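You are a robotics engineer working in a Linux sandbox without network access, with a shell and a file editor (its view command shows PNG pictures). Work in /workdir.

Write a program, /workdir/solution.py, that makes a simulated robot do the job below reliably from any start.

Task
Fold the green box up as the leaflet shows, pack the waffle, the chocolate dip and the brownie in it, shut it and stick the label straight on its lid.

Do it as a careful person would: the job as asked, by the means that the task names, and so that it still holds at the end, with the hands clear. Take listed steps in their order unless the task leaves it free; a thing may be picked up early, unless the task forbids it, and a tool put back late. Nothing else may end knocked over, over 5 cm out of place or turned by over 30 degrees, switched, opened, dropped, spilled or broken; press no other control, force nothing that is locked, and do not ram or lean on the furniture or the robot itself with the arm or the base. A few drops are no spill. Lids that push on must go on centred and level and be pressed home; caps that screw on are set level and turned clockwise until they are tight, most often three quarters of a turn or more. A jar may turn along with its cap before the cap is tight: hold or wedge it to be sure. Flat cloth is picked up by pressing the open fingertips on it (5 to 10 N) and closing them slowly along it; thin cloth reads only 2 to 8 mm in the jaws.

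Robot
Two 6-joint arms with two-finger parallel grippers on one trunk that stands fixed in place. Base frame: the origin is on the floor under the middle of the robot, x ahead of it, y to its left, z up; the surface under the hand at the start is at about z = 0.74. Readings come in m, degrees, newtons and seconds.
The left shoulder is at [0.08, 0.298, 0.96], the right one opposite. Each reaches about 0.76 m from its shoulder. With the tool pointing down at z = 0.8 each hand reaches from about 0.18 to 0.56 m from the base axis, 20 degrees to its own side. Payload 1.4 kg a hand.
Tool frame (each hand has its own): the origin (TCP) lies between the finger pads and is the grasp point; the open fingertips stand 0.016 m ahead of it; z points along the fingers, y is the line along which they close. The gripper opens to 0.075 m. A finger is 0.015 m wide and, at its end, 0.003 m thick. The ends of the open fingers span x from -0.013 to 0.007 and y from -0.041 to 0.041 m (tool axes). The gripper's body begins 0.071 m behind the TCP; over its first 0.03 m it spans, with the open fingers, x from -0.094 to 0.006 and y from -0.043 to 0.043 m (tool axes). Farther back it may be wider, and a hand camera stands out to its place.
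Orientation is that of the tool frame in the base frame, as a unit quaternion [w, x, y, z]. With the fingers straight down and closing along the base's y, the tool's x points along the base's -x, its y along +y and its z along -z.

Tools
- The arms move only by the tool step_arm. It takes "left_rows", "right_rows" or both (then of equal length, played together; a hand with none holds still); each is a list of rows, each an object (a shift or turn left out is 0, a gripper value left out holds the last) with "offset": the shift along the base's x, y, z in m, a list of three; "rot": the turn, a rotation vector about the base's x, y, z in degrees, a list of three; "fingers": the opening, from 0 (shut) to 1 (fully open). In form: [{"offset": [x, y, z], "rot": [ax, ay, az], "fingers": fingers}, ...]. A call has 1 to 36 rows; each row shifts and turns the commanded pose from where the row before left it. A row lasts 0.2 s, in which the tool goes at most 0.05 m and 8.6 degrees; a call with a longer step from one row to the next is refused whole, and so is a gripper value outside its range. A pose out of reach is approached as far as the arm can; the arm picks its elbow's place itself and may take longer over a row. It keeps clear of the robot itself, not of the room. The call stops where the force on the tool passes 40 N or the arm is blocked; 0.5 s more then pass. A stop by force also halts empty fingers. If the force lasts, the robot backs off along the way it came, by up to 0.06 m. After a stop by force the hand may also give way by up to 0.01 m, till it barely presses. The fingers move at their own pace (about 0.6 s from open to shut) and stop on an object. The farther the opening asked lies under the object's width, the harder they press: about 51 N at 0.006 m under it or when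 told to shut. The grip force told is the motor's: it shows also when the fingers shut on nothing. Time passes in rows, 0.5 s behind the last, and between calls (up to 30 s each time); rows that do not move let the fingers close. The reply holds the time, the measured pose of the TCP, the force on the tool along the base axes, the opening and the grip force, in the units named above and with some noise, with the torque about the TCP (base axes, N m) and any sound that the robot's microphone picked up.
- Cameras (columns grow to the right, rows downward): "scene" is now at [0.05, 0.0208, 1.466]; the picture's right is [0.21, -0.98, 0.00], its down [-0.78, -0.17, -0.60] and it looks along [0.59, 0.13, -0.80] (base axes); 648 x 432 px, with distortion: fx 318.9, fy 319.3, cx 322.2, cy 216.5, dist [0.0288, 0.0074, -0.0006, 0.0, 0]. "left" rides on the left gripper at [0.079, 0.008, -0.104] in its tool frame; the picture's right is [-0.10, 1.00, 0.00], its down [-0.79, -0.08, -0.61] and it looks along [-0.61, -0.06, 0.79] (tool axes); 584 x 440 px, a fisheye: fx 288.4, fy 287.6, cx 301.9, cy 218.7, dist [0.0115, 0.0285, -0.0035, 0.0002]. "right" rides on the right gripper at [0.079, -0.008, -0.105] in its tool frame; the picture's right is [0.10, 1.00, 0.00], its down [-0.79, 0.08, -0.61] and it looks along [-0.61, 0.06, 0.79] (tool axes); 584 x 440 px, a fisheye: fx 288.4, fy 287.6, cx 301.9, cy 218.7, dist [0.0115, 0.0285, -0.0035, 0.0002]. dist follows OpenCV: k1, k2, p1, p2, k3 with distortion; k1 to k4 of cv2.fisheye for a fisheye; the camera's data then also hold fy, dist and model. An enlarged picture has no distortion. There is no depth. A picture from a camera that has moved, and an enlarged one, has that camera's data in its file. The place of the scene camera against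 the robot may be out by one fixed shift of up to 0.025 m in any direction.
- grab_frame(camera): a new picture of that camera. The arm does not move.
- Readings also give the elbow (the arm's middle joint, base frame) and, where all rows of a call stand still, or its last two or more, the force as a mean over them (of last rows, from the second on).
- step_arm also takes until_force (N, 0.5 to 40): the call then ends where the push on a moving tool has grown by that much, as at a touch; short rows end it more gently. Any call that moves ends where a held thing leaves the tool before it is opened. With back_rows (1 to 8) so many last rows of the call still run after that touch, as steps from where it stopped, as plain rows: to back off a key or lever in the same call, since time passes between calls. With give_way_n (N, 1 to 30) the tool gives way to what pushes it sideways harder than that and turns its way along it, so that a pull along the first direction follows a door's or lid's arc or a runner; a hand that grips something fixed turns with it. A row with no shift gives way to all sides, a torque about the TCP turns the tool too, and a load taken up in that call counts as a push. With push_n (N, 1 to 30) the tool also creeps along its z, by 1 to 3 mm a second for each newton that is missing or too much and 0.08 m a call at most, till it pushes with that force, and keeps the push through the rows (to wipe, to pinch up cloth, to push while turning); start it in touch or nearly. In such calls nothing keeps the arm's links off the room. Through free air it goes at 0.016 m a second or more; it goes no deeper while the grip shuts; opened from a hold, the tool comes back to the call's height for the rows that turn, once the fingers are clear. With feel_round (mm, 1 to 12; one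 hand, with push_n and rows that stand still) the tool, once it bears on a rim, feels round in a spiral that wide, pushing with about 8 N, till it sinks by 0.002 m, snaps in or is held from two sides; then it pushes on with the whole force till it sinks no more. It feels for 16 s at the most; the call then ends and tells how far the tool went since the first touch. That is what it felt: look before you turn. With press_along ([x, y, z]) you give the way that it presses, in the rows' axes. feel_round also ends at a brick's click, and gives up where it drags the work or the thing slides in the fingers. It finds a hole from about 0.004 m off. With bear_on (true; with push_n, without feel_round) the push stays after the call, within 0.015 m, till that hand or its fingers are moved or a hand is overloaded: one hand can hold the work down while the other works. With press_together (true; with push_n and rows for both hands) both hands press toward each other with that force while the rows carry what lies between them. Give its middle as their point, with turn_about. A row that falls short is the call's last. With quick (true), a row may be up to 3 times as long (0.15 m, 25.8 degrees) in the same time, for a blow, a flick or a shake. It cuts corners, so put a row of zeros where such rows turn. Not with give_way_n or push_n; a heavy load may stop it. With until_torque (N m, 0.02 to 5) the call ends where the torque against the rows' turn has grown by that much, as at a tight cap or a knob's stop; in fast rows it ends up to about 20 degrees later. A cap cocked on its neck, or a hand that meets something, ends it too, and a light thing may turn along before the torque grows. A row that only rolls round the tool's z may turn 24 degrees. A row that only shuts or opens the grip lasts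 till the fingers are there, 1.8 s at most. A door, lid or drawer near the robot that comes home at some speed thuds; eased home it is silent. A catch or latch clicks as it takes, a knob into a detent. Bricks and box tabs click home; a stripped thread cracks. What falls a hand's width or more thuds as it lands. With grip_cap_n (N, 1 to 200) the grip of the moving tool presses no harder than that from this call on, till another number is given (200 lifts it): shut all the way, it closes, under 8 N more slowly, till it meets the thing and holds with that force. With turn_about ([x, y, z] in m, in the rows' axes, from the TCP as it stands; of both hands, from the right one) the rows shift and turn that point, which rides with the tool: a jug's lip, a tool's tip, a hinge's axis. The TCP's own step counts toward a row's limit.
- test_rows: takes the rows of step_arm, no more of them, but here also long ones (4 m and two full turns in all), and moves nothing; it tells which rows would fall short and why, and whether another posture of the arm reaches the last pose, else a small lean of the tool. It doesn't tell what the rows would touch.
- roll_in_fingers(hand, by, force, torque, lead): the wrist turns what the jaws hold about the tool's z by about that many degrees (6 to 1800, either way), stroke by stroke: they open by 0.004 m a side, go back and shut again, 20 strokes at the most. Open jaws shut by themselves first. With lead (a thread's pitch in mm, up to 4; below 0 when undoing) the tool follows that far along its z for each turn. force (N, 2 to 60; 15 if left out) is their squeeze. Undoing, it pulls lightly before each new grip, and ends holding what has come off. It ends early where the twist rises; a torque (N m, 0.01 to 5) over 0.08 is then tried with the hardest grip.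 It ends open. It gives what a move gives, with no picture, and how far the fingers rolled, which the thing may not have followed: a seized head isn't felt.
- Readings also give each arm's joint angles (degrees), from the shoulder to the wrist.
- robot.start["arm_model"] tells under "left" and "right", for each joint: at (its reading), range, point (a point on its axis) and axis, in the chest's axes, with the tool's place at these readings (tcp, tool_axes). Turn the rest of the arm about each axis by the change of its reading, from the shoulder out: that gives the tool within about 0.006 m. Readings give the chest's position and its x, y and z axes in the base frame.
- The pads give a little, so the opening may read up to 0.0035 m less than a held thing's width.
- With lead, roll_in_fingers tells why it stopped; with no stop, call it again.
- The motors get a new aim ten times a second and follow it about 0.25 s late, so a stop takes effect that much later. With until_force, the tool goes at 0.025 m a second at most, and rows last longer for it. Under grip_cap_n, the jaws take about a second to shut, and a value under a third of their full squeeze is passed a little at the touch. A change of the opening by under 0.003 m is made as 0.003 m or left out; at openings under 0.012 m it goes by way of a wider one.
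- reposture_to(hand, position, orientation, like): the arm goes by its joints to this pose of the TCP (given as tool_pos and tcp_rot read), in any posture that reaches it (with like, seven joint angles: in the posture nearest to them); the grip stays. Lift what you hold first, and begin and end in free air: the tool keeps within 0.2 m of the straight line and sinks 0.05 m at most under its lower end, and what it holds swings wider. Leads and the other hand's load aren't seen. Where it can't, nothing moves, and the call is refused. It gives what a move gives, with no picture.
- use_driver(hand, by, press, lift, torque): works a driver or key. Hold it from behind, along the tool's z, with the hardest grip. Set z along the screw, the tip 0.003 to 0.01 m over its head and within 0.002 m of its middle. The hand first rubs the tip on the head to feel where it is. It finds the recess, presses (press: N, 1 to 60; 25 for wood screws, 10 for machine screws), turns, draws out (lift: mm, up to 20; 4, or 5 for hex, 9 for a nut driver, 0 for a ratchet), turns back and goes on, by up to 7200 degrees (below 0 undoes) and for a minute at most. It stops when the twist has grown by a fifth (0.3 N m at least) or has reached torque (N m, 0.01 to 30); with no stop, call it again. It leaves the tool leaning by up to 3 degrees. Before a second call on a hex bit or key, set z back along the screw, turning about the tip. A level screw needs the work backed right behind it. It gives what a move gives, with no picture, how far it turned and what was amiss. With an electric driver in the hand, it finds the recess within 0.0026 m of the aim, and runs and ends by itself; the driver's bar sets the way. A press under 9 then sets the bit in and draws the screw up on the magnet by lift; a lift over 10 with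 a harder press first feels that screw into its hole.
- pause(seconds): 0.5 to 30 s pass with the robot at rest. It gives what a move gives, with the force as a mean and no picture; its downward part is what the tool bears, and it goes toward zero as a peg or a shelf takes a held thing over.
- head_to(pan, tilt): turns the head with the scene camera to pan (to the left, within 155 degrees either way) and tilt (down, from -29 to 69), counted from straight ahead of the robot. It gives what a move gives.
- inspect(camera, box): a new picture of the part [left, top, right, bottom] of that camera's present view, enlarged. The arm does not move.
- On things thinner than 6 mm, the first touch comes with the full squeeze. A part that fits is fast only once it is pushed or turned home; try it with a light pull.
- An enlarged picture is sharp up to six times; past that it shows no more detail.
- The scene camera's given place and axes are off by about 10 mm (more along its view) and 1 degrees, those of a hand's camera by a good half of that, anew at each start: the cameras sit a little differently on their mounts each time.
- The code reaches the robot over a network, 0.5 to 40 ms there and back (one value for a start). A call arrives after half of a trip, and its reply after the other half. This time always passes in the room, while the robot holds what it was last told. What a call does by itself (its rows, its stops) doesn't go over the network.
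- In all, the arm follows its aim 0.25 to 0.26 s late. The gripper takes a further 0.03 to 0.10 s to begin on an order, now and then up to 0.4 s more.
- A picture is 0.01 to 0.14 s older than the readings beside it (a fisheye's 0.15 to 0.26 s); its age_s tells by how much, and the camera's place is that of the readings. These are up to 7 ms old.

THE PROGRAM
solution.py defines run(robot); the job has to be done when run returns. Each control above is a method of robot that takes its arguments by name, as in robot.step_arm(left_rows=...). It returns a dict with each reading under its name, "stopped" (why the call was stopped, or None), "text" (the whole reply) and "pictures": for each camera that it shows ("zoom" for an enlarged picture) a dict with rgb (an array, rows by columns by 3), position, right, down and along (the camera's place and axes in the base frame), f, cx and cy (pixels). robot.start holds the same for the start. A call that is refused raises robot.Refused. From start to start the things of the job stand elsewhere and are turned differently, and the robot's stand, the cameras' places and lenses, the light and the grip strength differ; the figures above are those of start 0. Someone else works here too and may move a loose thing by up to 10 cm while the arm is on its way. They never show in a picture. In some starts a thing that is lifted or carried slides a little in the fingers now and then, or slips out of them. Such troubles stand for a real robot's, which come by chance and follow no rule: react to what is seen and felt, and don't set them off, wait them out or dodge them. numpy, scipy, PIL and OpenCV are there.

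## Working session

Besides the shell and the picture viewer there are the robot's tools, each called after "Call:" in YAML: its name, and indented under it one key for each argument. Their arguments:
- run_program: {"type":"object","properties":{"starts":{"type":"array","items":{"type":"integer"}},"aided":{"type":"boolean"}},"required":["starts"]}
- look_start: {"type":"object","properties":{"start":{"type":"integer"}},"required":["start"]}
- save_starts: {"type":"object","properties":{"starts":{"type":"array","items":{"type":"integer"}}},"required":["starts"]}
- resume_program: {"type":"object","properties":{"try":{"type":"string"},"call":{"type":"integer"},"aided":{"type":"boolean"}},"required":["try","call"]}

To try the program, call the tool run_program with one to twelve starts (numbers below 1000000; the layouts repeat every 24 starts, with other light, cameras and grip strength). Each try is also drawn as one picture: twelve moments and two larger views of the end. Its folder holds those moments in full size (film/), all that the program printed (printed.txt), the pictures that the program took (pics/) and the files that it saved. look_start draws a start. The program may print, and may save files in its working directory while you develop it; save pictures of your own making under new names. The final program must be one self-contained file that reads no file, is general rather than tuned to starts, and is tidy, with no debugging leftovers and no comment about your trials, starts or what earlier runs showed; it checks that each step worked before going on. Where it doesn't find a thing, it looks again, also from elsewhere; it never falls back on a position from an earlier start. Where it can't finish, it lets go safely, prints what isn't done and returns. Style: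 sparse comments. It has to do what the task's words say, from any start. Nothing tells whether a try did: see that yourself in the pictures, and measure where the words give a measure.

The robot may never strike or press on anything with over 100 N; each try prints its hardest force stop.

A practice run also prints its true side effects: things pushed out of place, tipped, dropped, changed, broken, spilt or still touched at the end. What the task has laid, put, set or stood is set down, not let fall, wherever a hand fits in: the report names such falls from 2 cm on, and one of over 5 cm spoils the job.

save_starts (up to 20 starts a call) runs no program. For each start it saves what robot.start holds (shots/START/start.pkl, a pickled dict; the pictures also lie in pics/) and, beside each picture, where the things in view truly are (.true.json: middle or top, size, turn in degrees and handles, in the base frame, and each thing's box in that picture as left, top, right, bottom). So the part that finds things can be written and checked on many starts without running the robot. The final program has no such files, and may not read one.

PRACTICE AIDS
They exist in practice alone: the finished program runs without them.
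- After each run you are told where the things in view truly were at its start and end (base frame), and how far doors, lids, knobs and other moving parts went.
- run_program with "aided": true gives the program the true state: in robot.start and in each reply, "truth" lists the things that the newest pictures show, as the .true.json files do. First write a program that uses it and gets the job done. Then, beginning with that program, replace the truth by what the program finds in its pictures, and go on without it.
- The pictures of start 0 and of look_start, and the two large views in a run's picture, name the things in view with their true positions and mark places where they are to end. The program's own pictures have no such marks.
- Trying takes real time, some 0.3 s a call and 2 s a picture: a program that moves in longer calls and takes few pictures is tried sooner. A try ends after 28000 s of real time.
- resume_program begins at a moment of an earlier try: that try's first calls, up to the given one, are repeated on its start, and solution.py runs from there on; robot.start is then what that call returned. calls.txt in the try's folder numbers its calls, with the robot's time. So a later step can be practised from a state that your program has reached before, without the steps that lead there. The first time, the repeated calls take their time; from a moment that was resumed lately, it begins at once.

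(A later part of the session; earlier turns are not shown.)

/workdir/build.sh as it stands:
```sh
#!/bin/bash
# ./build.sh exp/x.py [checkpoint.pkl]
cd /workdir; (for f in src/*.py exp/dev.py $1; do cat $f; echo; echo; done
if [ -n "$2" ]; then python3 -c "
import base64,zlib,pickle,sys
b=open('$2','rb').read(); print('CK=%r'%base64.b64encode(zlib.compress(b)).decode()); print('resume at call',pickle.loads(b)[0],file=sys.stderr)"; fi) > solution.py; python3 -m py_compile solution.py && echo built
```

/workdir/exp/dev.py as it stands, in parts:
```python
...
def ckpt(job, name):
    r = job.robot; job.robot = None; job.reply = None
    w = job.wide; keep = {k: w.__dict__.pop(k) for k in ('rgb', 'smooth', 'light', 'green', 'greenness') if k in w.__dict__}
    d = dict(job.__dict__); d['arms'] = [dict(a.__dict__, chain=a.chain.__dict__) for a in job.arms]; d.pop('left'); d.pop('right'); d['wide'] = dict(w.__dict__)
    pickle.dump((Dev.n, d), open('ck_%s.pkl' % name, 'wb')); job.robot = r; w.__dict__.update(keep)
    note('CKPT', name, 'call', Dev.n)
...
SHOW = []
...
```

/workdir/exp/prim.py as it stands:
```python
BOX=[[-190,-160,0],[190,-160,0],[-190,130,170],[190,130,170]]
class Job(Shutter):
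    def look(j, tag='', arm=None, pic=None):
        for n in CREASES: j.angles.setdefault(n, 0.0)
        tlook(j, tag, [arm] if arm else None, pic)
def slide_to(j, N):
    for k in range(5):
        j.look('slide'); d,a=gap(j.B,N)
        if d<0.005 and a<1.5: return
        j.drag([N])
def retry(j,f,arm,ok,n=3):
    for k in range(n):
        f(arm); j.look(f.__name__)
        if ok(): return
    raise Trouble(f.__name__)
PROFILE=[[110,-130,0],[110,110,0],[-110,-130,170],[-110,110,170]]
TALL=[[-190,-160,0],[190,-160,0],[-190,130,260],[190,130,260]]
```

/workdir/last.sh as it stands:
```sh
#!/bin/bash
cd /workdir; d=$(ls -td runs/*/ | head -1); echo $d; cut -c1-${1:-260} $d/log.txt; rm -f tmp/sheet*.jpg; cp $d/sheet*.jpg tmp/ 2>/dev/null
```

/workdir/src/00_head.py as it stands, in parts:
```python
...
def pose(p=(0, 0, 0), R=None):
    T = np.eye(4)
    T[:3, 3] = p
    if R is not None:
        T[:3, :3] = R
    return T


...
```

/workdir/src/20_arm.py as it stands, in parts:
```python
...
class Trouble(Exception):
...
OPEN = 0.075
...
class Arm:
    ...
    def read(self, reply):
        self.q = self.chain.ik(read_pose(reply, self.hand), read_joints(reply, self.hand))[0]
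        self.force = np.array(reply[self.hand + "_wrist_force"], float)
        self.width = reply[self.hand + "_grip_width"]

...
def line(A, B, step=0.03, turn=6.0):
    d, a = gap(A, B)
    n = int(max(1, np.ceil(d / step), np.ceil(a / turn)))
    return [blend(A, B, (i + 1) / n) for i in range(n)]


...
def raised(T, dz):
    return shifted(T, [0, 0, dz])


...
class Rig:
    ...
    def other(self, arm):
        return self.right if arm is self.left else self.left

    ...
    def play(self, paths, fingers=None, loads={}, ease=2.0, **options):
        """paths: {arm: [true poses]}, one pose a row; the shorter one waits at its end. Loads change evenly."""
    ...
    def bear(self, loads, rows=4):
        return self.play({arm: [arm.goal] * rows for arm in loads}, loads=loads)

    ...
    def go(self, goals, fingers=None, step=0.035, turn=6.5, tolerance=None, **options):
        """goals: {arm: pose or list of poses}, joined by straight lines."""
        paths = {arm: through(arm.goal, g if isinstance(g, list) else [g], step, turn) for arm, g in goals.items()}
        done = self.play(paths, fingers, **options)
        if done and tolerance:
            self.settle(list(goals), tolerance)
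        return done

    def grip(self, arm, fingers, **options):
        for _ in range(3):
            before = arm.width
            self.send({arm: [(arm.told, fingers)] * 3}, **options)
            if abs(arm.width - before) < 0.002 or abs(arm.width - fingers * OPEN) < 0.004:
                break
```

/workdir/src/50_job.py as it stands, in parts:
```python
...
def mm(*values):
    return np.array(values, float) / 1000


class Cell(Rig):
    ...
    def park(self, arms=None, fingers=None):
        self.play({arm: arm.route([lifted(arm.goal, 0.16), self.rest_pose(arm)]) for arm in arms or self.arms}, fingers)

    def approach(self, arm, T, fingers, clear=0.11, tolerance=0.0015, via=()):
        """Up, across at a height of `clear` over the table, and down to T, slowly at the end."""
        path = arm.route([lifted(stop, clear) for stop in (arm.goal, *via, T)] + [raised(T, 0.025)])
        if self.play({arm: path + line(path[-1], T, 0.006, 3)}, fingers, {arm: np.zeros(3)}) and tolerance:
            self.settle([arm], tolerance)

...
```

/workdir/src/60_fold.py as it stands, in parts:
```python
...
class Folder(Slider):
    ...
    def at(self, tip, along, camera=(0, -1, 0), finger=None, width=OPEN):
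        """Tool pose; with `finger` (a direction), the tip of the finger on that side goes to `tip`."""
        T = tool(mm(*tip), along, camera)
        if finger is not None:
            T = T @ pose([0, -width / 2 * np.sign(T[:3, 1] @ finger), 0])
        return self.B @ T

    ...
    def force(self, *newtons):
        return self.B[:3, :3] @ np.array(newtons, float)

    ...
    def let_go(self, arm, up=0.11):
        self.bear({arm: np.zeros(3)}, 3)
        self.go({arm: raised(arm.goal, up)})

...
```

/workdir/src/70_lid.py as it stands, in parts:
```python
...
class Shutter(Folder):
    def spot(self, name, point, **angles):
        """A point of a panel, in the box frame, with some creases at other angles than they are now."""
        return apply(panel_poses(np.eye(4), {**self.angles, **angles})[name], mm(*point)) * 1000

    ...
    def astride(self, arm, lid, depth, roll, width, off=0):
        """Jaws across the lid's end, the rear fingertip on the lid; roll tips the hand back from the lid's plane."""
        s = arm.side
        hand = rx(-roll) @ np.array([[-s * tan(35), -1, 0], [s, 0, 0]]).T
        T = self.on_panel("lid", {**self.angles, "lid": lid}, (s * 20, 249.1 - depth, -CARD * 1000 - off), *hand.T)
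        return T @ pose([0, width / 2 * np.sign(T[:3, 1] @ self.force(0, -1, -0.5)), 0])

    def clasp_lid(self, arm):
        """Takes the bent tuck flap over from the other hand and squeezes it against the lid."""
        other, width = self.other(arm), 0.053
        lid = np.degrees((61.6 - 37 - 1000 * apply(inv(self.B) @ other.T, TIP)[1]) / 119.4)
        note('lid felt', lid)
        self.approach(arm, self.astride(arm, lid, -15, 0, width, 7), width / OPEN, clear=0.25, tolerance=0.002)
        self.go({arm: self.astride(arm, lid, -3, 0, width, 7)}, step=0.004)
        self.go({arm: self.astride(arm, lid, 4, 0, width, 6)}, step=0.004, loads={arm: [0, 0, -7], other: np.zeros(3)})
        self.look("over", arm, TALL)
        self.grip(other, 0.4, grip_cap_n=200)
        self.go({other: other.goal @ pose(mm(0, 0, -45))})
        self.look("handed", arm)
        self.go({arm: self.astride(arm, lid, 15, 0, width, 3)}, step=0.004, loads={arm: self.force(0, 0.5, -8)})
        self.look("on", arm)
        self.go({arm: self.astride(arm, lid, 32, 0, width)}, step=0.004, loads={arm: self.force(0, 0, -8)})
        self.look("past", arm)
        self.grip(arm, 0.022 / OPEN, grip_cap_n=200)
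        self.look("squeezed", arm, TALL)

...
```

```bash
cd /workdir && cat src/60_fold.py
```

```text
# ---------------------------------------------------------------- folding


def polar(degrees, radius):
    return radius * np.cos(np.radians(degrees)), radius * np.sin(np.radians(degrees))


def tan(degrees):
    return np.tan(np.radians(degrees))


class Folder(Slider):
    """Moves that fold the box. Places are in mm in the box frame; s is -1 on the left and 1 on the right."""

    def at(self, tip, along, camera=(0, -1, 0), finger=None, width=OPEN):
        """Tool pose; with `finger` (a direction), the tip of the finger on that side goes to `tip`."""
        T = tool(mm(*tip), along, camera)
        if finger is not None:
            T = T @ pose([0, -width / 2 * np.sign(T[:3, 1] @ finger), 0])
        return self.B @ T

    def on_panel(self, name, angles, tip, along, camera):
        return panel_poses(self.B, angles)[name] @ tool(mm(*tip), along, camera)

    def force(self, *newtons):
        return self.B[:3, :3] @ np.array(newtons, float)

    def turning(self, T, point, axis, torque):
        """The force at the fingertips that puts this torque on a crease."""
        axis = self.force(*axis)
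        lever = apply(T, TIP) - apply(self.B, mm(*point))
        lever -= axis * (lever @ axis)
        return torque * np.cross(axis, lever) / (lever @ lever)

    def hold(self, arm, along, u=30, v=20, newtons=18):
        T = self.at((arm.side * u, v, 0), along)
        self.approach(arm, raised(T, 0.007), 0.0, tolerance=0.002)
        self.go({arm: T}, step=0.003)
        self.bear({arm: [0, 0, -newtons]})

    def let_go(self, arm, up=0.11):
        self.bear({arm: np.zeros(3)}, 3)
        self.go({arm: raised(arm.goal, up)})

    def edge_stroke(self, arm, crease, v, length, angle, last, reach):
        """Catches a side flap's edge with one pad and swings the flap up about its crease."""
        s, holder = arm.side, self.other(arm)
        hold = holder.load.copy()

        def pad(x, z):
            lean = 7 if length < 100 else np.interp(x, [110, 135], [7, 1])
            return arm.eased(self.at((s * (crease + x), v, z), (-s * tan(lean), 0, -1), finger=(s, 0, 0)), self.B[:3, 0])

        def push(points, newtons, step, down=0):
            inward = self.force(-s * newtons, 0, 0)
            self.go({arm: [pad(*p) for p in points]}, step=step,
                    loads={arm: inward - [0, 0, down], holder: hold - 0.4 * inward})

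        x, z = polar(angle, length)
        if z < 8:
            firm = 7 if length < 100 else 5.5
            self.approach(arm, pad(x + 10, 4), 1.0)
            push([(x + 9, -2), (x + 6, -3)], 0, 0.003, 3)
            push([(x + 2, -3), (x - 2, -3)], firm, 0.003, 3)
            push([(x - 2, 8), polar(15, length - 2)], firm, 0.003)
            push([polar(a, length - 4) for a in (22, 29)], firm / 2, 0.005)
        else:
            self.approach(arm, pad(x + 14, max(3, z - 15)), 1.0)
            push([(x - 4, max(3, z - 15))], 2, 0.004)
        push([polar(a, reach) for a in np.linspace(35, last, int(last - 35) // 10 + 1) if a > angle], 0, 0.008)
        return pad

    def crease_back_ear(self, arm):
        s, name = arm.side, "bear" + "LR"[arm.side > 0]
        pad = self.edge_stroke(arm, 100, 84, 56.3, self.angles[name], 175, 42)
        self.bear({arm: [0, 0, -6]})
        self.look("flat", arm)
        self.go({arm: [pad(*polar(a, r)) for a, r in ((160, 44), (130, 46), (100, 50), (80, 60), (80, 90))]},
                step=0.015, loads={arm: np.zeros(3)})

    def lift_front_ear(self, arm):
        pad = self.edge_stroke(arm, 100, -90, 56.3, self.angles["fear" + "LR"[arm.side > 0]], 45, 45)
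        self.go({arm: [pad(62, 25), pad(66, 60)]}, step=0.012)

    def lift_front_wall(self, arm):
        """Takes the raised ear as a handle, bends the front wall up by it and lays the ear flat again."""
        s, name = arm.side, "fear" + "LR"[arm.side > 0]

        def pinch(wall):
            return self.on_panel(name, {"front": wall, name: 55}, (s * 126, -92, -0.8), (-s, tan(11), 0), (0, -1, 0))

        T = pinch(0)
        lower = apply(inv(self.B), apply(T, TIP) - 0.015 * T[:3, 1] * np.sign(T[2, 1])) * 1000

        def under(x, z):
            return shifted(T, self.force(s * (100 + x) - lower[0], 0, z - lower[2]) / 1000)

        self.approach(arm, under(68, 5), 0.4)
        self.go({arm: [under(50, 5), under(40, 8), T]}, step=0.006)
        self.grip(arm, 0.0)
        self.go({arm: [pinch(a) for a in (10, 20, 30, 40, 50, 56, 45, 35, 25)]}, turn=4)
        self.grip(arm, 0.4)
        self.go({arm: arm.goal @ pose([0, 0, -0.045])})

    def flatten_front_ear(self, arm):
        s, name = arm.side, "fear" + "LR"[arm.side > 0]
        wall = self.angles["front"] - 4

        def tip(w):
            p = apply(panel_poses(np.eye(4), {"front": wall, name: w})[name], mm(s * 146, -100, 1)) * 1000
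            return self.at(p, (-s * 0.25, 0, -1))

        self.approach(arm, tip(45), 0.0, tolerance=None)
        self.go({arm: [tip(w) for w in (30, 15, 0, -8, -8, 15, 45)]}, step=0.005)

    def overbend_front_wall(self, arm):
        s = arm.side

        def tip(x, z, lean):
            return self.at((s * 40, -61.6 - x, z), (0, tan(lean), -1), (s, 0, 0))

        def arc(angles, radius, lean, torque):
            path = [tip(*polar(a, radius), lean) for a in angles]
            self.go({arm: path}, step=0.008, loads={arm: self.turning(path[-1], (0, -61.6, 0), (-1, 0, 0), torque)})

        first = self.angles["front"]
        x, z = polar(first, 67.7)
        self.approach(arm, tip(x + 20, max(6, z - 22), 25), 0.0)
        self.go({arm: tip(x - 3, max(6, z - 22), 25)}, step=0.006)
        for angles in ((20, 35), (50, 65), (80, 95), (110, 125)):
            if angles[0] > first - 5:
                arc(angles, 54, 24, 0.3 if angles[0] > 1.6 * first else 0.08)
        arc((135, 145), 56, 15, 0.4)
        for torque in (0.9, 1.15, 1.35, 1.55):
            arc((163,), 56, 15, torque)
            _, y, z = apply(inv(self.B) @ arm.T, TIP) - mm(0, -61.6, 0)
            self.look("flat", arm)
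            if np.degrees(np.arctan2(z, y)) < 18.5 or np.linalg.norm(arm.force) > 33:
                break
        self.go({arm: [tip(*polar(a, 54), 15) for a in (155, 140)]}, step=0.01, loads={arm: np.zeros(3)})
        self.go({arm: [tip(*polar(a, 54), 15) for a in (120, 100, 85)] + [tip(25, 60, 10), tip(25, 100, 10)]}, step=0.015)

    def crease_front_ear(self, arm):
        """Sweeps the upright ear round with a fingertip, low down so that the wall isn't pushed over."""
        s, wall = arm.side, min(self.angles["front"], 86) - 4

        def tip(w, up=0, off=4):
            (c, n), roll = polar(w, 1), np.interp(w, [10, 90], [70, 50])
            front, out = np.interp(w, [0, 40, 100, 150], [0.6, 0.45, 0, -0.3]), np.interp(w, [0, 60, 120, 170], [0, 0.25, 0.3, 0.2])
            ahead, inward = polar(roll, 1)
            z = 11 + up + max(0, 35 * n * np.cos(np.radians(wall)))
            return self.at((s * (100 + 35 * c + off * n), -61.6 + 35 * n - off * c, z), (-s * out, front, -1),
                           (-s * inward, -ahead, -front * ahead - out * inward))

        first = self.angles["fear" + "LR"[s > 0]] - 8
        self.approach(arm, tip(first, off=15), 0.0, tolerance=0.002)
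        for last, newtons in ((30, 1), (90, 1.3), (150, 2.2), (180, 2.5)):
            if last > first:
                c, n = polar(last, newtons)
                self.go({arm: [tip(w) for w in np.linspace(first, last, int(last - first) // 10 + 2)]}, step=0.01,
                        loads={arm: self.force(-s * n, c, 0)})
                first = last
        self.look("flat", arm)
        self.go({arm: [tip(w, up) for w, up in ((160, 0), (140, 15), (115, 35), (95, 55), (80, 85))]}, step=0.015,
                loads={arm: np.zeros(3)})

    def lift_side(self, arm):
        pad = self.edge_stroke(arm, 103.3, 0, 139.2, self.angles["outer" + "LR"[arm.side > 0]], 98, 122)
        self.look("up", arm)
        self.go({arm: [pad(*polar(a, r)) for a, r in ((70, 124), (55, 128), (42, 140), (40, 165), (50, 190))]}, step=0.02)

    def raise_back_wall(self, arm):
        """Pinches the back ear's corner lightly, so that it pivots between the pads, and carries it round."""
        s, name, holder = arm.side, "bear" + "LR"[arm.side > 0], self.other(arm)

        def pinch(wall):
            p = apply(panel_poses(np.eye(4), {"back": wall, name: 90})[name], mm(s * 146, 102, -0.8)) * 1000
            T = self.at(p, (0, tan(np.interp(wall, [0, 90], [12, 48])), -1))
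            return arm.eased(T, self.B[:3, 0]) @ pose(mm(-1, 0, 8))

        self.approach(arm, pinch(0), 0.4)
        self.grip(arm, 0.0, grip_cap_n=22)
        torque = 0.6
        for wall in (15, 30, 45, 60, 75, 90):
            pull = self.turning(pinch(wall), (0, 61.6, 0), (1, 0, 0), torque)
            self.go({arm: [pinch(wall - 7), pinch(wall)]}, step=0.005, loads={arm: pull, holder: [*(-0.7 * pull[:2]), -24]})
            torque = np.clip(torque + 6 * arm.lag @ unit(pull), 0.3, 1.1)
        self.play({arm: [arm.T] * 4}, loads={arm: [0, 0, -18], holder: np.zeros(3)})

    def right_front_wall(self, arm):
        def tip(v):
            return self.at((arm.side * 65, v, 45), (-arm.side * 0.2, tan(25), -1))

        self.approach(arm, tip(-90 - 60 * np.cos(np.radians(self.angles["front"]))), 0.0, tolerance=None)
        self.go({arm: tip(-68)}, step=0.006, loads={arm: self.force(0, 2, 0)})
        self.look("righted", arm)
        self.go({arm: [tip(-85), raised(tip(-85), 0.05)]}, step=0.012, loads={arm: np.zeros(3)})

    def roll_side(self, arm):
        """One fingertip pushes the side up and over; the other then backs the outer wall while the jaws close."""
        s, width, self.clicks = arm.side, 0.05, 0

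        def tip(a, z, lean=30):
            return self.at((s * a, -5, z), (-s * tan(lean), tan(25), -1), finger=(-s, 0, 0), width=width)

        def push(poses, a, z):
            self.go({arm: poses}, step=0.008, turn=3, loads={arm: self.force(s * a, 0, z)})

        def about(centre, radius, angle):
            return np.add(centre, polar(angle, radius))

        first = self.angles["outer" + "LR"[s > 0]]
        a, z = about((103.3, 0), 139.2, first)
        self.approach(arm, tip(a + 16, z - 22), width / OPEN, clear=0.16, tolerance=None)
        push([tip(*about((108, 0), 112, w)) for w in np.linspace(first + 5, 90, 6)], -1.5, 0)
        push([tip(*about((104, 68), 43, w)) for w in (105, 120, 135)], -3, -3)
        push([tip(*about((103, 70), 42, w)) for w in (150, 165, 180)], 0, -4)
        push([tip(60, 55, 20), tip(59, 40, 10), tip(64, 25, 0), tip(69, 14, -12)], 0, -2)
        self.grip(arm, 0.0, grip_cap_n=35)
        self.look("shut", arm)
        self.grip(arm, 0.0, grip_cap_n=10)
        self.go({arm: tip(75, 22, 0)}, step=0.004, turn=3, loads={arm: np.zeros(3)})
        for cap, down in ((10, 14), (16, 24), (22, 30)):
            self.grip(arm, 0.0, grip_cap_n=cap)
            self.bear({arm: [0, 0, -down]})
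            self.look("down %s" % self.clicks, arm)
            if self.clicks >= 2 and down > 20:
                break
        self.play({arm: [arm.T] * 3}, loads={arm: [0, 0, -15]})
        self.grip(arm, 0.0, grip_cap_n=40)

    def release(self, arm, fingers=0.42, back=0.09):
        """Opens the jaws and draws the hand back along the fingers."""
        self.play({arm: [arm.T] * 3}, loads={arm: np.zeros(3)})
        self.grip(arm, fingers, grip_cap_n=200)
        self.go({arm: arm.goal @ pose([0, 0, -back])})
```

```bash
cd /workdir && cut -c1-230 runs/060_start0/log.txt | head -40; ls runs/060_start0
```

```text
[338]  box [0.432, 0.015, 0.742] -90 tilt 0 | wL=87 wR=89 
[346] pinched box [0.432, 0.015, 0.742] -90 tilt 0 | lid=-1 tuck=2 wL=87 wR=89 l tip [-49.   66.8 225.9] err [0.7 2.3 1.5] F [2. 2. 1.] w2
[349] swung box [0.432, 0.015, 0.741] -90 tilt 0 | lid=-3 tuck=86 wL=87 wR=89 l tip [-50.1  31.8 193.8] err [-0.1  2.2 -0.1] F [-1. -1.  6.] w2
[353] rel box [0.433, 0.015, 0.746] -90 tilt 4 | lid=1 tuck=85 wL=87 wR=89 l tip [-50.3  30.8 193.7] err [-0.1  1.9 -0.2] F [-1. -0.  5.] w2
[353] CKPT swung call 353
[353] lid felt -2.99
[361] over box [0.433, 0.015, 0.746] -90 tilt 4 | lid=2 tuck=85 wL=87 wR=89 r tip [ 17.4  60.7 192.8] err [-2.6  4.2  8.1] F [-1.  4. 11.] w53
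[364] handed box [0.44, 0.012, 0.742] -89 tilt 0 | lid=3 tuck=89 wL=87 wR=89 r tip [ 18.8  42.7 184.3] err [ 1.4 -6.1 -0.4] F [-0. -1.  4.] w53
[366] on box [0.441, 0.01, 0.741] -89 tilt 0 | lid=10 tuck=127 wL=87 wR=89 r tip [ 23.4  29.4 145.3] err [  5.2 -16.9 -28.4] F [-3.  5.  5.] w53
[368] past box [0.441, 0.009, 0.741] -89 tilt 0 | lid=5 tuck=130 wL=87 wR=89 r tip [ 26.7  28.6 129.6] err [  7.7 -10.6 -26.7] F [-2.  5.  2.] w53
[370] squeezed box [0.408, 0.003, 0.748] -89 tilt 5 | lid=-2 tuck=163 wL=87 wR=89 r tip [ 31.9  27.9 123.2] err [ 12.9 -11.2 -33.1] F [-0.  2. -0.] w20
[371] CKPT clasped call 371
[374] lid 15 box [0.38, -0.013, 0.741] -88 tilt 0 | lid=12 tuck=163 wL=87 wR=89 r tip [ 26.3  37.8 119.3] err [ 20.1 -20.  -26.7] F [-0.  2.  7.] w21
[376] lid 30 box [0.351, -0.026, 0.741] -85 tilt 0 | lid=28 tuck=163 wL=87 wR=89 r tip [ 26.   22.8 113.4] err [ 16.  -15.8 -21.6] F [0. 1. 8.] w21
[378] lid 45 box [0.324, -0.034, 0.741] -81 tilt 0 | lid=44 tuck=163 wL=88 wR=89 r tip [ 26.4  10.1 104. ] err [ 11.  -10.3 -15.7] F [-2.  3.  4.] w21
[380] lid 58 box [0.306, -0.041, 0.741] -80 tilt 0 | lid=71 tuck=165 wL=89 wR=89 r tip [27.6 -3.3 84.6] err [ 11.4  -6.1 -18.8] F [1. 3. 6.] w21
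[382] roll 62 box [0.285, -0.044, 0.741] -83 tilt 0 | lid=63 tuck=154 wL=89 wR=89 r tip [ 26.7 -27.4  89.2] err [ 6.7 -1.6 -6.5] F [0. 1. 1.] w32
[384] roll 68 box [0.267, -0.047, 0.741] -86 tilt 0 | lid=64 tuck=144 wL=89 wR=89 r tip [ 27.7 -31.7  88.6] err [ 7.7  5.4 -0.4] F [1. 2. 4.] w44
[385] TEXT ["right hand out of reach, approached as far as the arm can: row 2 (row 2: the arm would meet the robot's body; short by 0.003 m and 2.0 degrees)"]
[386] roll 71 box [0.264, -0.047, 0.741] -86 tilt 0 | lid=64 tuck=142 wL=89 wR=89 r tip [ 26.3 -17.2  89.4] err [ 6.3 24.6 -0. ] F [0. 1. 3.] w45
[387] TEXT ["right hand out of reach, approached as far as the arm can: row 1 (row 1: the arm would meet the robot's body; short by 0.006 m and 4.0 degrees)"]
[388] roll 77 box [0.263, -0.045, 0.741] -86 tilt 0 | lid=68 tuck=135 wL=89 wR=89 r tip [ 25.7 -19.7  87.8] err [ 5.7 31.3  1.5] F [-1.  1.  4.] w51
[389] TEXT ["right hand out of reach, approached as far as the arm can: row 1 (row 1: the arm would meet the robot's body; short by 0.016 m and 2.0 degrees)"]
[390] roll 91 box [0.263, -0.045, 0.742] -86 tilt 0 | lid=67 tuck=121 wL=89 wR=89 r tip [ 29.3 -21.6  86.3] err [ 9.3 35.5 20.3] F [-0.  1.  4.] w62
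[392] pressed box [0.249, -0.069, 0.741] -86 tilt 0 | lid=80 tuck=117 wL=89 wR=89 r tip [ 28.1 -26.1  78.6] err [31.1 15.1 12.6] F [-3.  2.  5.] w62
[396] end box [0.29, -0.003, 0.741] -86 tilt 0 | wL=88 wR=89 
[396] CKPT end call 396
calls.txt
ck_clasped.pkl
ck_end.pkl
ck_swung.pkl
film
film.png
log.txt
moves.pkl
pics
printed.txt
sheet0.jpg
solution.py
```

```bash
cd /workdir && python3 - <<'E'
s=open('src/70_lid.py').read()
a=s.index('        self.go({arm: self.astride(arm, lid, 4, 0, width, 6)}')
s=s[:a]+'''        self.go({arm: self.astride(arm, lid, 4, 0, width, 6)}, step=0.004, loads={arm: [0, 0, -4], other: np.zeros(3)})
        self.grip(other, 0.4, grip_cap_n=200)
        self.go({other: other.goal @ pose(mm(0, 0, -45))})
        self.look("handed", arm)
        self.go({arm: self.astride(arm, lid, 15, 0, width, 3)}, step=0.004, loads={arm: self.force(0, 1, -3.5)})
        self.look("on", arm)
        self.go({arm: self.astride(arm, lid, 34, 0, width)}, step=0.004, loads={arm: self.force(0, 0.5, -1.5)})
        self.look("past", arm)
        for width in (0.04, 0.03, 0.02):
            self.play({arm: [self.astride(arm, lid, 34, 0, width)] * 2}, width / OPEN)
        self.look("squeezed", arm, TALL)

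    def lower_lid(self, arm):
        """Swings the clasped lid down, then rolls the hand over the rear fingertip so that the flap opens inside the box."""
        B = self.B

        def held(lid, roll, width):
            self.B = B
            return self.astride(arm, lid, 34, roll, width)

        self.bear({arm: [0, 0, -5]}, 2)
        width = arm.width
        for lid in (15, 30, 45, 58):
            self.go({arm: held(lid, 0, width)}, turn=4, loads={arm: [0, 0, -np.interp(lid, [15, 58], [7, 6])]})
            self.look("lid %d" % lid, arm)
            if self.angles["lid"] < lid - 15: raise Trouble("jam")
        for lid, roll, wider, newtons in ((62, 20, 0.034, 6), (68, 42, 0.045, 7), (71, 58, 0.048, 7), (77, 77, 0.06, 9), (91, 91, 0.068, 15)):
            path = line(arm.goal, held(lid, roll, wider), 0.005, 4)
            self.play({arm: path}, np.linspace(width, wider, len(path) + 1)[1:] / OPEN, {arm: [0, 0, -newtons]})
            width = wider
            self.look("roll %d" % lid, arm, TALL)
        self.bear({arm: [0, 0, -25]})
        self.look("pressed", arm)
        self.let_go(arm, 0.08)

    def press_lid(self, arm):
        def tip(lid):
            return self.at(self.spot("lid", (arm.side * 20, 236, -1.6), lid=lid), (-arm.side * 0.3, 0, -1))

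        first = self.angles["lid"]
        self.approach(arm, raised(tip(first), 0.012), 0.0, clear=0.2, tolerance=0.002)
        for lid in (75, 85, 92):
            if lid > first:
                self.go({arm: tip(lid)}, step=0.005, loads={arm: [0, 0, -3]})
                self.look("press %d" % lid, arm)
        for newtons in (12, 25):
            self.bear({arm: [0, 0, -newtons]})
            self.look("press", arm)
        self.let_go(arm, 0.08)
'''
open('src/70_lid.py','w').write(s)
E
cat > exp/h4.py <<'E'
SHOW+='lid tuck wL wR B F'.split()
def experiment(j):
    L,R=j.arms; A=j.angles; j.look()
    j.clasp_lid(R); j.park([L]); ckpt(j,'clasped')
    if A['tuck']<130: return
    j.lower_lid(R); j.park(); j.look('end',None,TALL); ckpt(j,'lowered')
    j.press_lid(R); j.park(); j.look('end',None,TALL)
E
./build.sh "exp/prim.py exp/h4.py" runs/060_start0/ck_swung.pkl
```

```text
builtresume at call 353
```

Call:
resume_program:
  try: "060_start0"
  call: 353
  aided: true

```text
start 0: the program ran to its end; ended at 618 s after 57 calls; force stops 0; side effects: none; picture: runs/061_start0/film.png
truly, at the start (base frame, m): green box middle [0.432, 0.085, 0.741], turned -76.0 degrees; waffle middle [0.457, 0.403, 0.749], turned 129.0 degrees; green box inside top [0.435, 0.086, 0.743], turned -76.0 degrees; chocolate dip middle [0.32, 0.573, 0.748], turned -28.0 degrees; brownie middle [0.336, 0.398, 0.748], turned 170.0 degrees; label middle [0.402, -0.283, 0.815], turned -84.0 degrees; label feeder middle [0.439, -0.279, 0.777], turned -84.0 degrees; green box left inner wall middle [0.379, 0.29, 0.741], turned to 0.0 degrees (shut 90.0, open 0.0); green box left front ear middle [0.309, 0.185, 0.741], turned to -0.0 degrees (shut 90.0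, open 0.0); green box left wall top middle [0.388, 0.255, 0.741], turned to 0.0 degrees (shut 90.0, open 0.0); green box left outer wall middle [0.397, 0.219, 0.741], turned to 0.0 degrees (shut 90.0, open 0.0); green box left back ear middle [0.491, 0.233, 0.741], turned to 0.0 degrees (shut 90.0, open 0.0); green box front wall middle [0.339, 0.062, 0.741], turned to 0.0 degrees (shut 90.0, open 0.0); green box right inner wall middle [0.485, -0.119, 0.741], turned to 0.0 degrees (shut 90.0, open 0.0); green box back wall middle [0.524, 0.109, 0.741], turned to -0.0 degrees (shut 90.0, open 0.0); green box right front ear middle [0.372, -0.062, 0.741], turned to -0.0 degrees (shut 90.0, open 0.0)
truly, at the end (base frame, m): green box middle [0.454, 0.025, 0.741], turned -89.0 degrees; waffle middle [0.457, 0.403, 0.749], turned 129.0 degrees; green box inside top [0.458, 0.025, 0.743], turned -89.0 degrees; chocolate dip middle [0.32, 0.573, 0.748], turned -28.0 degrees; brownie middle [0.336, 0.398, 0.748], turned 170.0 degrees; label middle [0.402, -0.283, 0.815], turned -84.0 degrees; label feeder middle [0.439, -0.279, 0.777], turned -84.0 degrees; green box left wall top middle [0.452, 0.125, 0.81], turned to 79.6 degrees (shut 90.0, open 0.0); green box left lid wing middle [0.447, 0.117, 0.815], turned to 88.6 degrees (shut 90.0, open 0.0)
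truly, parts that move: green box left inner wall turns from 90 (shut) to 0 (open) degrees: 0 at the start, 0 to 99.8 on the way, 99.7 at the end; green box left front ear turns from 90 (shut) to 0 (open) degrees: -0 at the start, -0 to -0 on the way, -0 at the end; green box left wall top turns from 90 (shut) to 0 (open) degrees: 0 at the start, 0 to 79.6 on the way, 79.6 at the end; green box left outer wall turns from 90 (shut) to 0 (open) degrees: 0 at the start, 0 to 89.7 on the way, 89.7 at the end; green box left back ear turns from 90 (shut) to 0 (open) degrees: 0 at the start, 0 to 0 on the way, 0 at the end; green box front wall turns from 90 (shut) to 0 (open) degrees: 0 at the start, 0 to 89.5 on the way, 89.4 at the end; green box right inner wall turns from 90 (shut) to 0 (open) degrees: 0 at the start, 0 to 99.8 on the way, 98.6 at the end; green box back wall turns from 90 (shut) to 0 (open) degrees: -0 at the start, -0 to 91.1 on the way, 91.1 at the end
```

```bash
cd /workdir && ./last.sh 200
```

```text
runs/061_start0/
[354]  box [0.433, 0.015, 0.746] -90 tilt 4 | F=90 lid=1 tuck=85 wL=87 wR=89 
[354] lid felt -2.99
[364] handed box [0.433, 0.015, 0.743] -90 tilt 2 | B=89 lid=1 tuck=89 wL=87 wR=89 r tip [ 19.6  51.2 188. ] err [-0.2 -5.3  3.3] F [ 0. -0.  5.] w53
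[366] on box [0.433, 0.015, 0.742] -90 tilt 0 | B=90 lid=5 tuck=112 wL=87 wR=89 r tip [ 21.7  39.8 166.1] err [ 1.7 -8.4 -7.6] F [-2.  4.  4.] w53
[368] past box [0.433, 0.015, 0.741] -90 tilt 0 | B=90 lid=7 tuck=124 wL=87 wR=89 r tip [ 20.1  38.  157.3] err [ 0.1 -4.6  2.5] F [-0.  4.  5.] w53
[372] squeezed box [0.443, 0.017, 0.742] -89 tilt 0 | B=91 lid=2 tuck=150 wL=87 wR=89 r tip [ 17.7  57.8 158. ] err [-2.3  0.1  4.2] F [ 2. -6.  2.] w20
[373] CKPT clasped call 373
[376] lid 15 box [0.436, 0.014, 0.741] -90 tilt 0 | F=90 B=91 lid=14 tuck=162 wL=87 wR=89 r tip [ 24.   30.6 134. ] err [  7.8  -6.2 -14.1] F [-1.  4.  4.] w20
[378] lid 30 box [0.43, 0.013, 0.741] -90 tilt 0 | F=90 B=91 lid=29 tuck=164 wL=87 wR=89 r tip [ 24.8  15.6 121.6] err [  9.7  -7.4 -15.5] F [-1.  3.  5.] w20
[380] lid 45 box [0.429, 0.012, 0.741] -90 tilt 0 | F=90 B=91 lid=54 tuck=164 wL=88 wR=89 r tip [ 25.1  -3.7 101. ] err [ 10.  -10.8 -20.5] F [ 1. -2.  7.] w20
[382] lid 58 box [0.429, 0.012, 0.741] -90 tilt 0 | F=90 B=91 lid=72 tuck=164 wL=89 wR=89 r tip [ 25.6 -11.1  83.3] err [ 10.1  -7.9 -21.8] F [ 0. -2.  7.] w20
[384] roll 62 box [0.427, 0.013, 0.741] -90 tilt 0 | F=90 B=91 lid=68 tuck=151 wL=89 wR=89 r tip [ 28.6 -29.8  84.9] err [  8.6  -2.3 -11.6] F [-0.  1.  1.] w32
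[386] roll 68 box [0.426, 0.013, 0.741] -90 tilt 0 | F=90 B=91 lid=70 tuck=138 wL=89 wR=89 r tip [ 27.5 -37.1  81.9] err [ 7.5  1.8 -7.9] F [ 2. -2.  6.] w45
[388] roll 71 box [0.432, 0.017, 0.741] -91 tilt 0 | F=90 B=91 lid=66 tuck=131 wL=89 wR=89 r tip [ 22.2 -35.1  89.5] err [ 2.2  8.6 -0.5] F [0. 1. 6.] w49
[390] roll 77 box [0.431, 0.016, 0.741] -91 tilt 0 | F=90 B=91 lid=74 tuck=112 wL=89 wR=89 r tip [ 24.1 -41.8  85. ] err [ 4.1 11.1 -1.7] F [ 2. -3.  8.] w61
[392] roll 91 box [0.428, 0.013, 0.742] -91 tilt 0 | F=88 B=91 lid=88 tuck=97 wL=89 wR=89 r tip [ 28.3 -52.1  70.6] err [8.3 7.  4.7] F [ 4.  1. 22.] w66
[394] pressed box [0.428, 0.013, 0.743] -91 tilt 2 | F=88 B=91 lid=91 tuck=97 wL=89 wR=89 r tip [ 26.4 -39.2  66.2] err [8.6 3.8 0.3] F [ 2.  2. 30.] w66
[398] end box [0.427, 0.022, 0.741] -91 tilt 0 | wL=89 
[398] CKPT lowered call 398
[402] press 92 box [0.45, 0.023, 0.741] -88 tilt 0 | F=89 B=91 lid=89 tuck=97 wL=89 wR=89 r tip [ 19.8 -70.6  66.2] err [ 1.7 -0.4  2.2] F [-0. -2.  7.] w0
[404] press box [0.45, 0.023, 0.742] -88 tilt 0 | F=89 B=91 lid=89 tuck=97 wL=89 wR=89 r tip [ 19.5 -70.3  66.1] err [ 1.4 -0.2  2.1] F [ 1. -2. 16.] w0
[406] press box [0.45, 0.023, 0.742] -88 tilt 0 | F=89 B=91 lid=89 tuck=97 wL=89 wR=89 r tip [ 20.5 -72.6  61.7] err [ 2.5 -2.4 -2.3] F [-1.  1. 29.] w0
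[410] end box [0.454, 0.025, 0.741] -89 tilt 0 | wL=89 
[410] CKPT end call 410
```

View /workdir/tmp/sheet0.jpg

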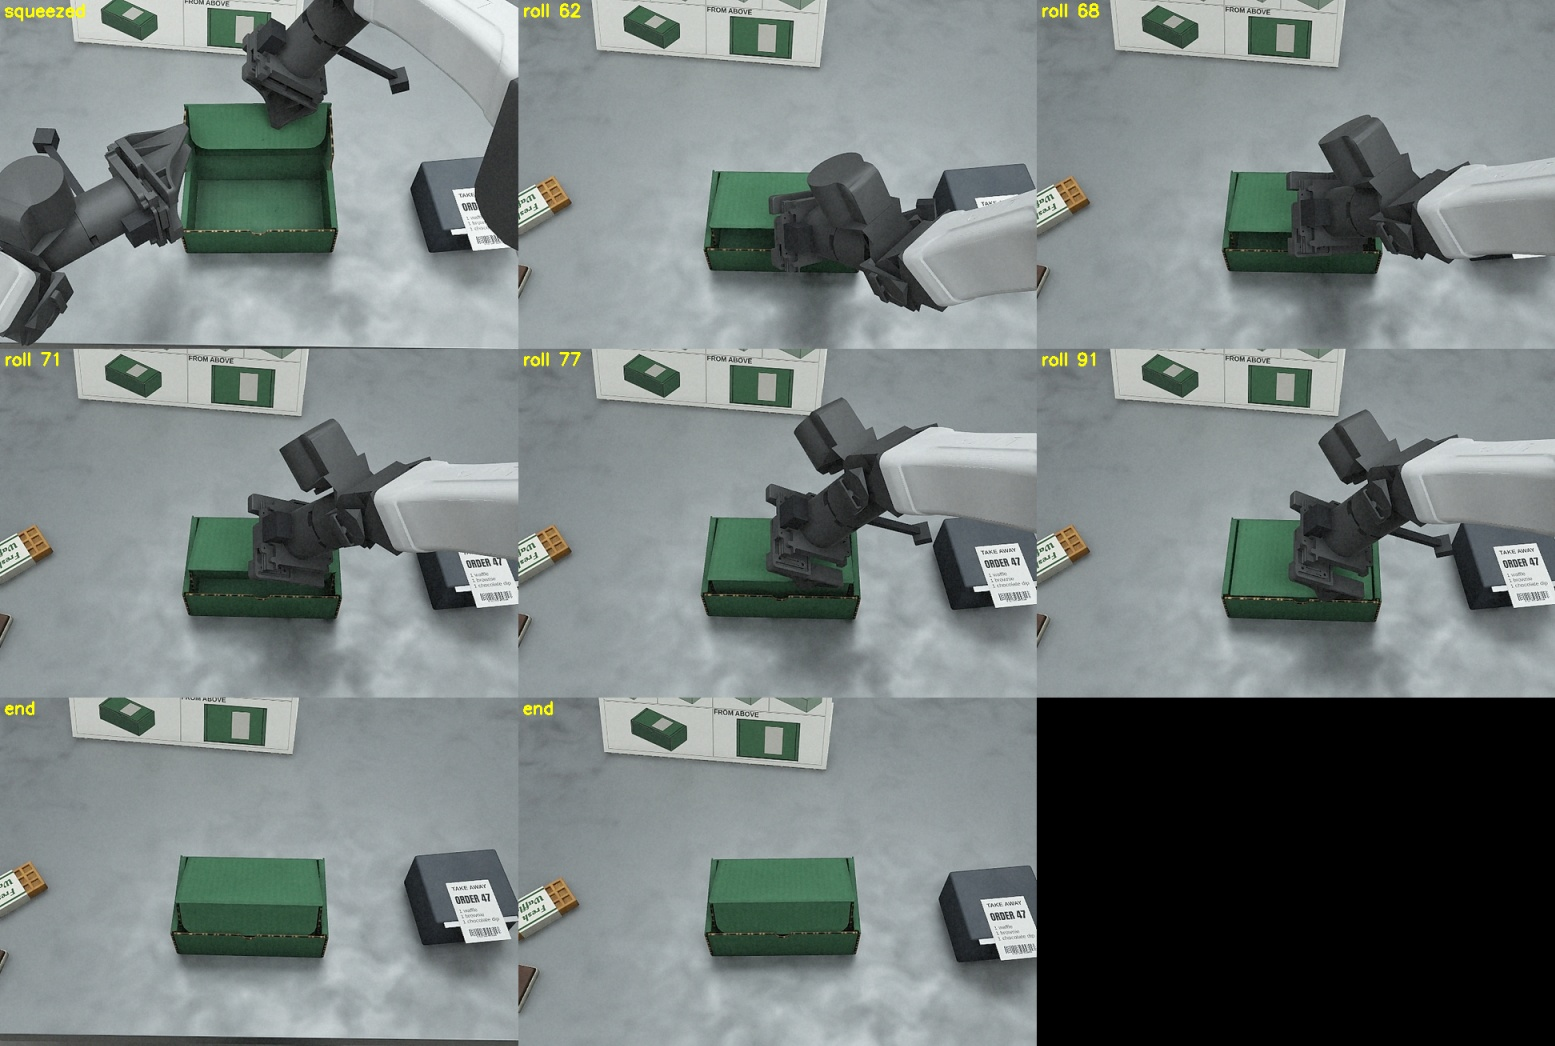

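```bash
cd /workdir && python3 - <<'E'
s=open('src/70_lid.py').read()
a=s.index('        self.go({arm: self.astride(arm, lid, 15, 0, width, 3)}')
b=s.index('    def press_lid')
s=s[:a]+'''        self.go({arm: self.astride(arm, lid, 16, 0, width, 0)}, step=0.004, loads={arm: self.force(0, 0, -2.5)})
        self.look("on", arm)
        for width in (0.046, 0.038, 0.031):
            self.play({arm: [self.astride(arm, lid, 16, 0, width)] * 2}, width / OPEN)
            self.look("sq", arm)
        self.look("squeezed", arm, TALL)

    def lower_lid(self, arm):
        """Swings the clasped lid down, then rolls the hand over the rear fingertip so that the flap opens inside the box."""
        B = self.B

        def held(lid, roll, width):
            self.B = B
            return self.astride(arm, lid, 16, roll, width)

        self.bear({arm: [0, 0, -4]}, 2)
        width = arm.width
        for lid in (8, 15, 30, 45, 62):
            self.go({arm: held(lid, 0, width)}, turn=4, loads={arm: [0, 0, -4.5]})
            self.look("lid %d" % lid, arm, TALL if lid in (30, 62) else None)
            if self.angles["lid"] < lid - 15: raise Trouble("jam")
        for lid, roll, wider, newtons in ((68, 20, 0.036, 5), (72, 42, 0.045, 6), (77, 70, 0.05, 7), (91, 91, 0.03, 10)):
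            path = line(arm.goal, held(lid, roll, wider), 0.005, 4)
            self.play({arm: path}, np.linspace(width, wider, len(path) + 1)[1:] / OPEN, {arm: [0, 0, -newtons]})
            width = wider
            self.look("roll %d" % lid, arm, TALL)
        self.bear({arm: [0, 0, -18]})
        self.look("pressed", arm)
        self.let_go(arm, 0.08)

'''+s[b:]
open('src/70_lid.py','w').write(s)
E
cat > exp/h4.py <<'E'
SHOW+='lid tuck wL wR B F'.split()
def experiment(j):
    L,R=j.arms; A=j.angles; j.look()
    j.clasp_lid(R); j.park([L]); ckpt(j,'clasped')
    j.lower_lid(R); j.park(); j.look('end',None,TALL); ckpt(j,'lowered')
E
./build.sh "exp/prim.py exp/h4.py" runs/060_start0/ck_swung.pkl
```

```text
builtresume at call 353
```

Call:
resume_program:
  try: "060_start0"
  call: 353
  aided: true

```text
start 0: the program ran to its end; ended at 602 s after 46 calls; force stops 0; side effects: none; picture: runs/062_start0/film.png
truly, at the start (base frame, m): green box middle [0.432, 0.085, 0.741], turned -76.0 degrees; waffle middle [0.457, 0.403, 0.749], turned 129.0 degrees; green box inside top [0.435, 0.086, 0.743], turned -76.0 degrees; chocolate dip middle [0.32, 0.573, 0.748], turned -28.0 degrees; brownie middle [0.336, 0.398, 0.748], turned 170.0 degrees; label middle [0.402, -0.283, 0.815], turned -84.0 degrees; label feeder middle [0.439, -0.279, 0.777], turned -84.0 degrees; green box left inner wall middle [0.379, 0.29, 0.741], turned to 0.0 degrees (shut 90.0, open 0.0); green box left front ear middle [0.309, 0.185, 0.741], turned to -0.0 degrees (shut 90.0, open 0.0); green box left wall top middle [0.388, 0.255, 0.741], turned to 0.0 degrees (shut 90.0, open 0.0); green box left outer wall middle [0.397, 0.219, 0.741], turned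 to 0.0 degrees (shut 90.0, open 0.0); green box left back ear middle [0.491, 0.233, 0.741], turned to 0.0 degrees (shut 90.0, open 0.0); green box front wall middle [0.339, 0.062, 0.741], turned to 0.0 degrees (shut 90.0, open 0.0); green box right inner wall middle [0.485, -0.119, 0.741], turned to 0.0 degrees (shut 90.0, open 0.0); green box back wall middle [0.524, 0.109, 0.741], turned to -0.0 degrees (shut 90.0, open 0.0); green box right front ear middle [0.372, -0.062, 0.741], turned to -0.0 degrees (shut 90.0, open 0.0)
truly, at the end (base frame, m): green box middle [0.417, 0.007, 0.741], turned -92.0 degrees; waffle middle [0.457, 0.403, 0.749], turned 129.0 degrees; green box inside top [0.421, 0.007, 0.743], turned -92.0 degrees; chocolate dip middle [0.32, 0.573, 0.748], turned -28.0 degrees; brownie middle [0.336, 0.398, 0.748], turned 170.0 degrees; label middle [0.402, -0.283, 0.815], turned -84.0 degrees; label feeder middle [0.439, -0.279, 0.777], turned -84.0 degrees; green box left wall top middle [0.42, 0.108, 0.81], turned to 79.7 degrees (shut 90.0, open 0.0)
truly, parts that move: green box left inner wall turns from 90 (shut) to 0 (open) degrees: 0 at the start, 0 to 99.8 on the way, 99.8 at the end; green box left front ear turns from 90 (shut) to 0 (open) degrees: -0 at the start, -0 to -0 on the way, -0 at the end; green box left wall top turns from 90 (shut) to 0 (open) degrees: 0 at the start, 0 to 79.7 on the way, 79.7 at the end; green box left outer wall turns from 90 (shut) to 0 (open) degrees: 0 at the start, 0 to 89.7 on the way, 89.7 at the end; green box left back ear turns from 90 (shut) to 0 (open) degrees: 0 at the start, 0 to 0 on the way, 0 at the end; green box front wall turns from 90 (shut) to 0 (open) degrees: 0 at the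 start, 0 to 89.9 on the way, 89.7 at the end; green box right inner wall turns from 90 (shut) to 0 (open) degrees: 0 at the start, 0 to 98.7 on the way, 98.6 at the end; green box back wall turns from 90 (shut) to 0 (open) degrees: -0 at the start, -0 to 91.1 on the way, 90.7 at the end
```

```bash
cd /workdir && ./last.sh 200
```

```text
runs/062_start0/
[354]  box [0.433, 0.015, 0.746] -90 tilt 4 | F=90 lid=1 tuck=85 wL=87 wR=89 
[354] lid felt -2.99
[364] handed box [0.433, 0.015, 0.745] -90 tilt 3 | B=89 lid=2 tuck=89 wL=87 wR=89 r tip [ 20.1  50.5 188. ] err [ 0.3 -6.   3.3] F [ 0. -0.  4.] w53
[366] on box [0.433, 0.015, 0.741] -90 tilt 0 | B=90 lid=5 tuck=108 wL=87 wR=89 r tip [ 21.   34.  167.2] err [  1.  -11.2  -5.8] F [-2.  5.  4.] w53
[368] sq box [0.433, 0.015, 0.742] -90 tilt 1 | B=90 lid=4 tuck=112 wL=87 wR=89 r tip [ 21.4  35.4 166.5] err [  1.4 -11.5  -6.1] F [-2.  4.  5.] w46
[370] sq box [0.437, 0.015, 0.742] -90 tilt 0 | B=90 lid=3 tuck=112 wL=87 wR=89 r tip [ 19.5  40.  171.9] err [-1.2 -7.  -0.4] F [ 2. -6.  2.] w36
[372] sq box [0.437, 0.015, 0.743] -90 tilt 2 | B=90 lid=4 tuck=116 wL=87 wR=89 r tip [ 19.6  45.8 172.9] err [-0.5 -7.3  0.8] F [ 2. -7.  2.] w32
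[373] squeezed box [0.437, 0.015, 0.743] -90 tilt 2 | B=90 lid=4 tuck=116 wL=87 wR=89 r tip [ 19.6  45.8 172.9] err [-0.5 -7.3  0.8] F [ 2. -7.  2.] w32
[374] CKPT clasped call 374
[377] lid 8 box [0.431, 0.01, 0.741] -90 tilt 0 | B=91 lid=8 tuck=138 wL=87 wR=89 r tip [ 21.1  30.5 156.1] err [  6.9  -9.4 -12.5] F [-0.  2.  3.] w29
[379] lid 15 box [0.429, 0.009, 0.741] -90 tilt 0 | F=90 B=91 lid=15 tuck=139 wL=87 wR=89 r tip [ 20.9  19.3 152.1] err [  7.   -7.1 -11.4] F [-2.  4.  4.] w29
[381] lid 30 box [0.429, 0.009, 0.741] -90 tilt 0 | F=90 B=91 lid=30 tuck=139 wL=87 wR=89 r tip [ 27.  -11.5 139.7] err [ 7.  -6.3 -9.6] F [-1.  1.  4.] w30
[383] lid 45 box [0.431, 0.01, 0.741] -90 tilt 0 | F=90 B=91 lid=56 tuck=136 wL=88 wR=89 r tip [ 23.2 -29.2 109.4] err [  8.5 -11.5 -20.2] F [-1. -0.  4.] w30
[385] lid 62 box [0.434, 0.01, 0.742] -90 tilt 0 | F=90 B=91 lid=75 tuck=132 wL=89 wR=89 r tip [ 29.4 -45.   82.5] err [  9.4  -6.7 -19.8] F [-2.  1.  4.] w30
[387] roll 68 box [0.43, 0.01, 0.742] -90 tilt 0 | F=89 B=91 lid=76 tuck=120 wL=89 wR=89 r tip [ 26.5 -51.2  83. ] err [ 6.5 -3.7 -9.9] F [-0.  0.  0.] w34
[389] roll 72 box [0.425, 0.009, 0.741] -91 tilt 0 | F=88 B=91 lid=74 tuck=104 wL=89 wR=89 r tip [ 25.4 -56.6  84.4] err [ 5.4  0.9 -3.6] F [ 1. -1.  6.] w45
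[391] roll 77 box [0.413, 0.005, 0.741] -92 tilt 0 | F=89 B=91 lid=85 tuck=95 wL=89 wR=89 r tip [ 28.5 -66.7  76.4] err [  8.5  -1.6 -11.3] F [ 0. -1.  4.] w51
[393] roll 91 box [0.415, 0.006, 0.741] -92 tilt 0 | F=90 B=91 lid=92 tuck=88 wL=89 wR=89 r tip [ 26.8 -69.9  70.1] err [  6.8 -11.8   4.5] F [ 4. -3. 16.] w30
[395] pressed box [0.415, 0.006, 0.741] -92 tilt 0 | F=90 B=91 lid=92 tuck=88 wL=89 wR=89 r tip [ 20.6 -49.8  67.7] err [  8.2 -13.8   2.1] F [ 1. -0. 27.] w30
[399] end box [0.417, 0.007, 0.741] -92 tilt 0 |  
[399] CKPT lowered call 399
[399] CKPT end call 399
```

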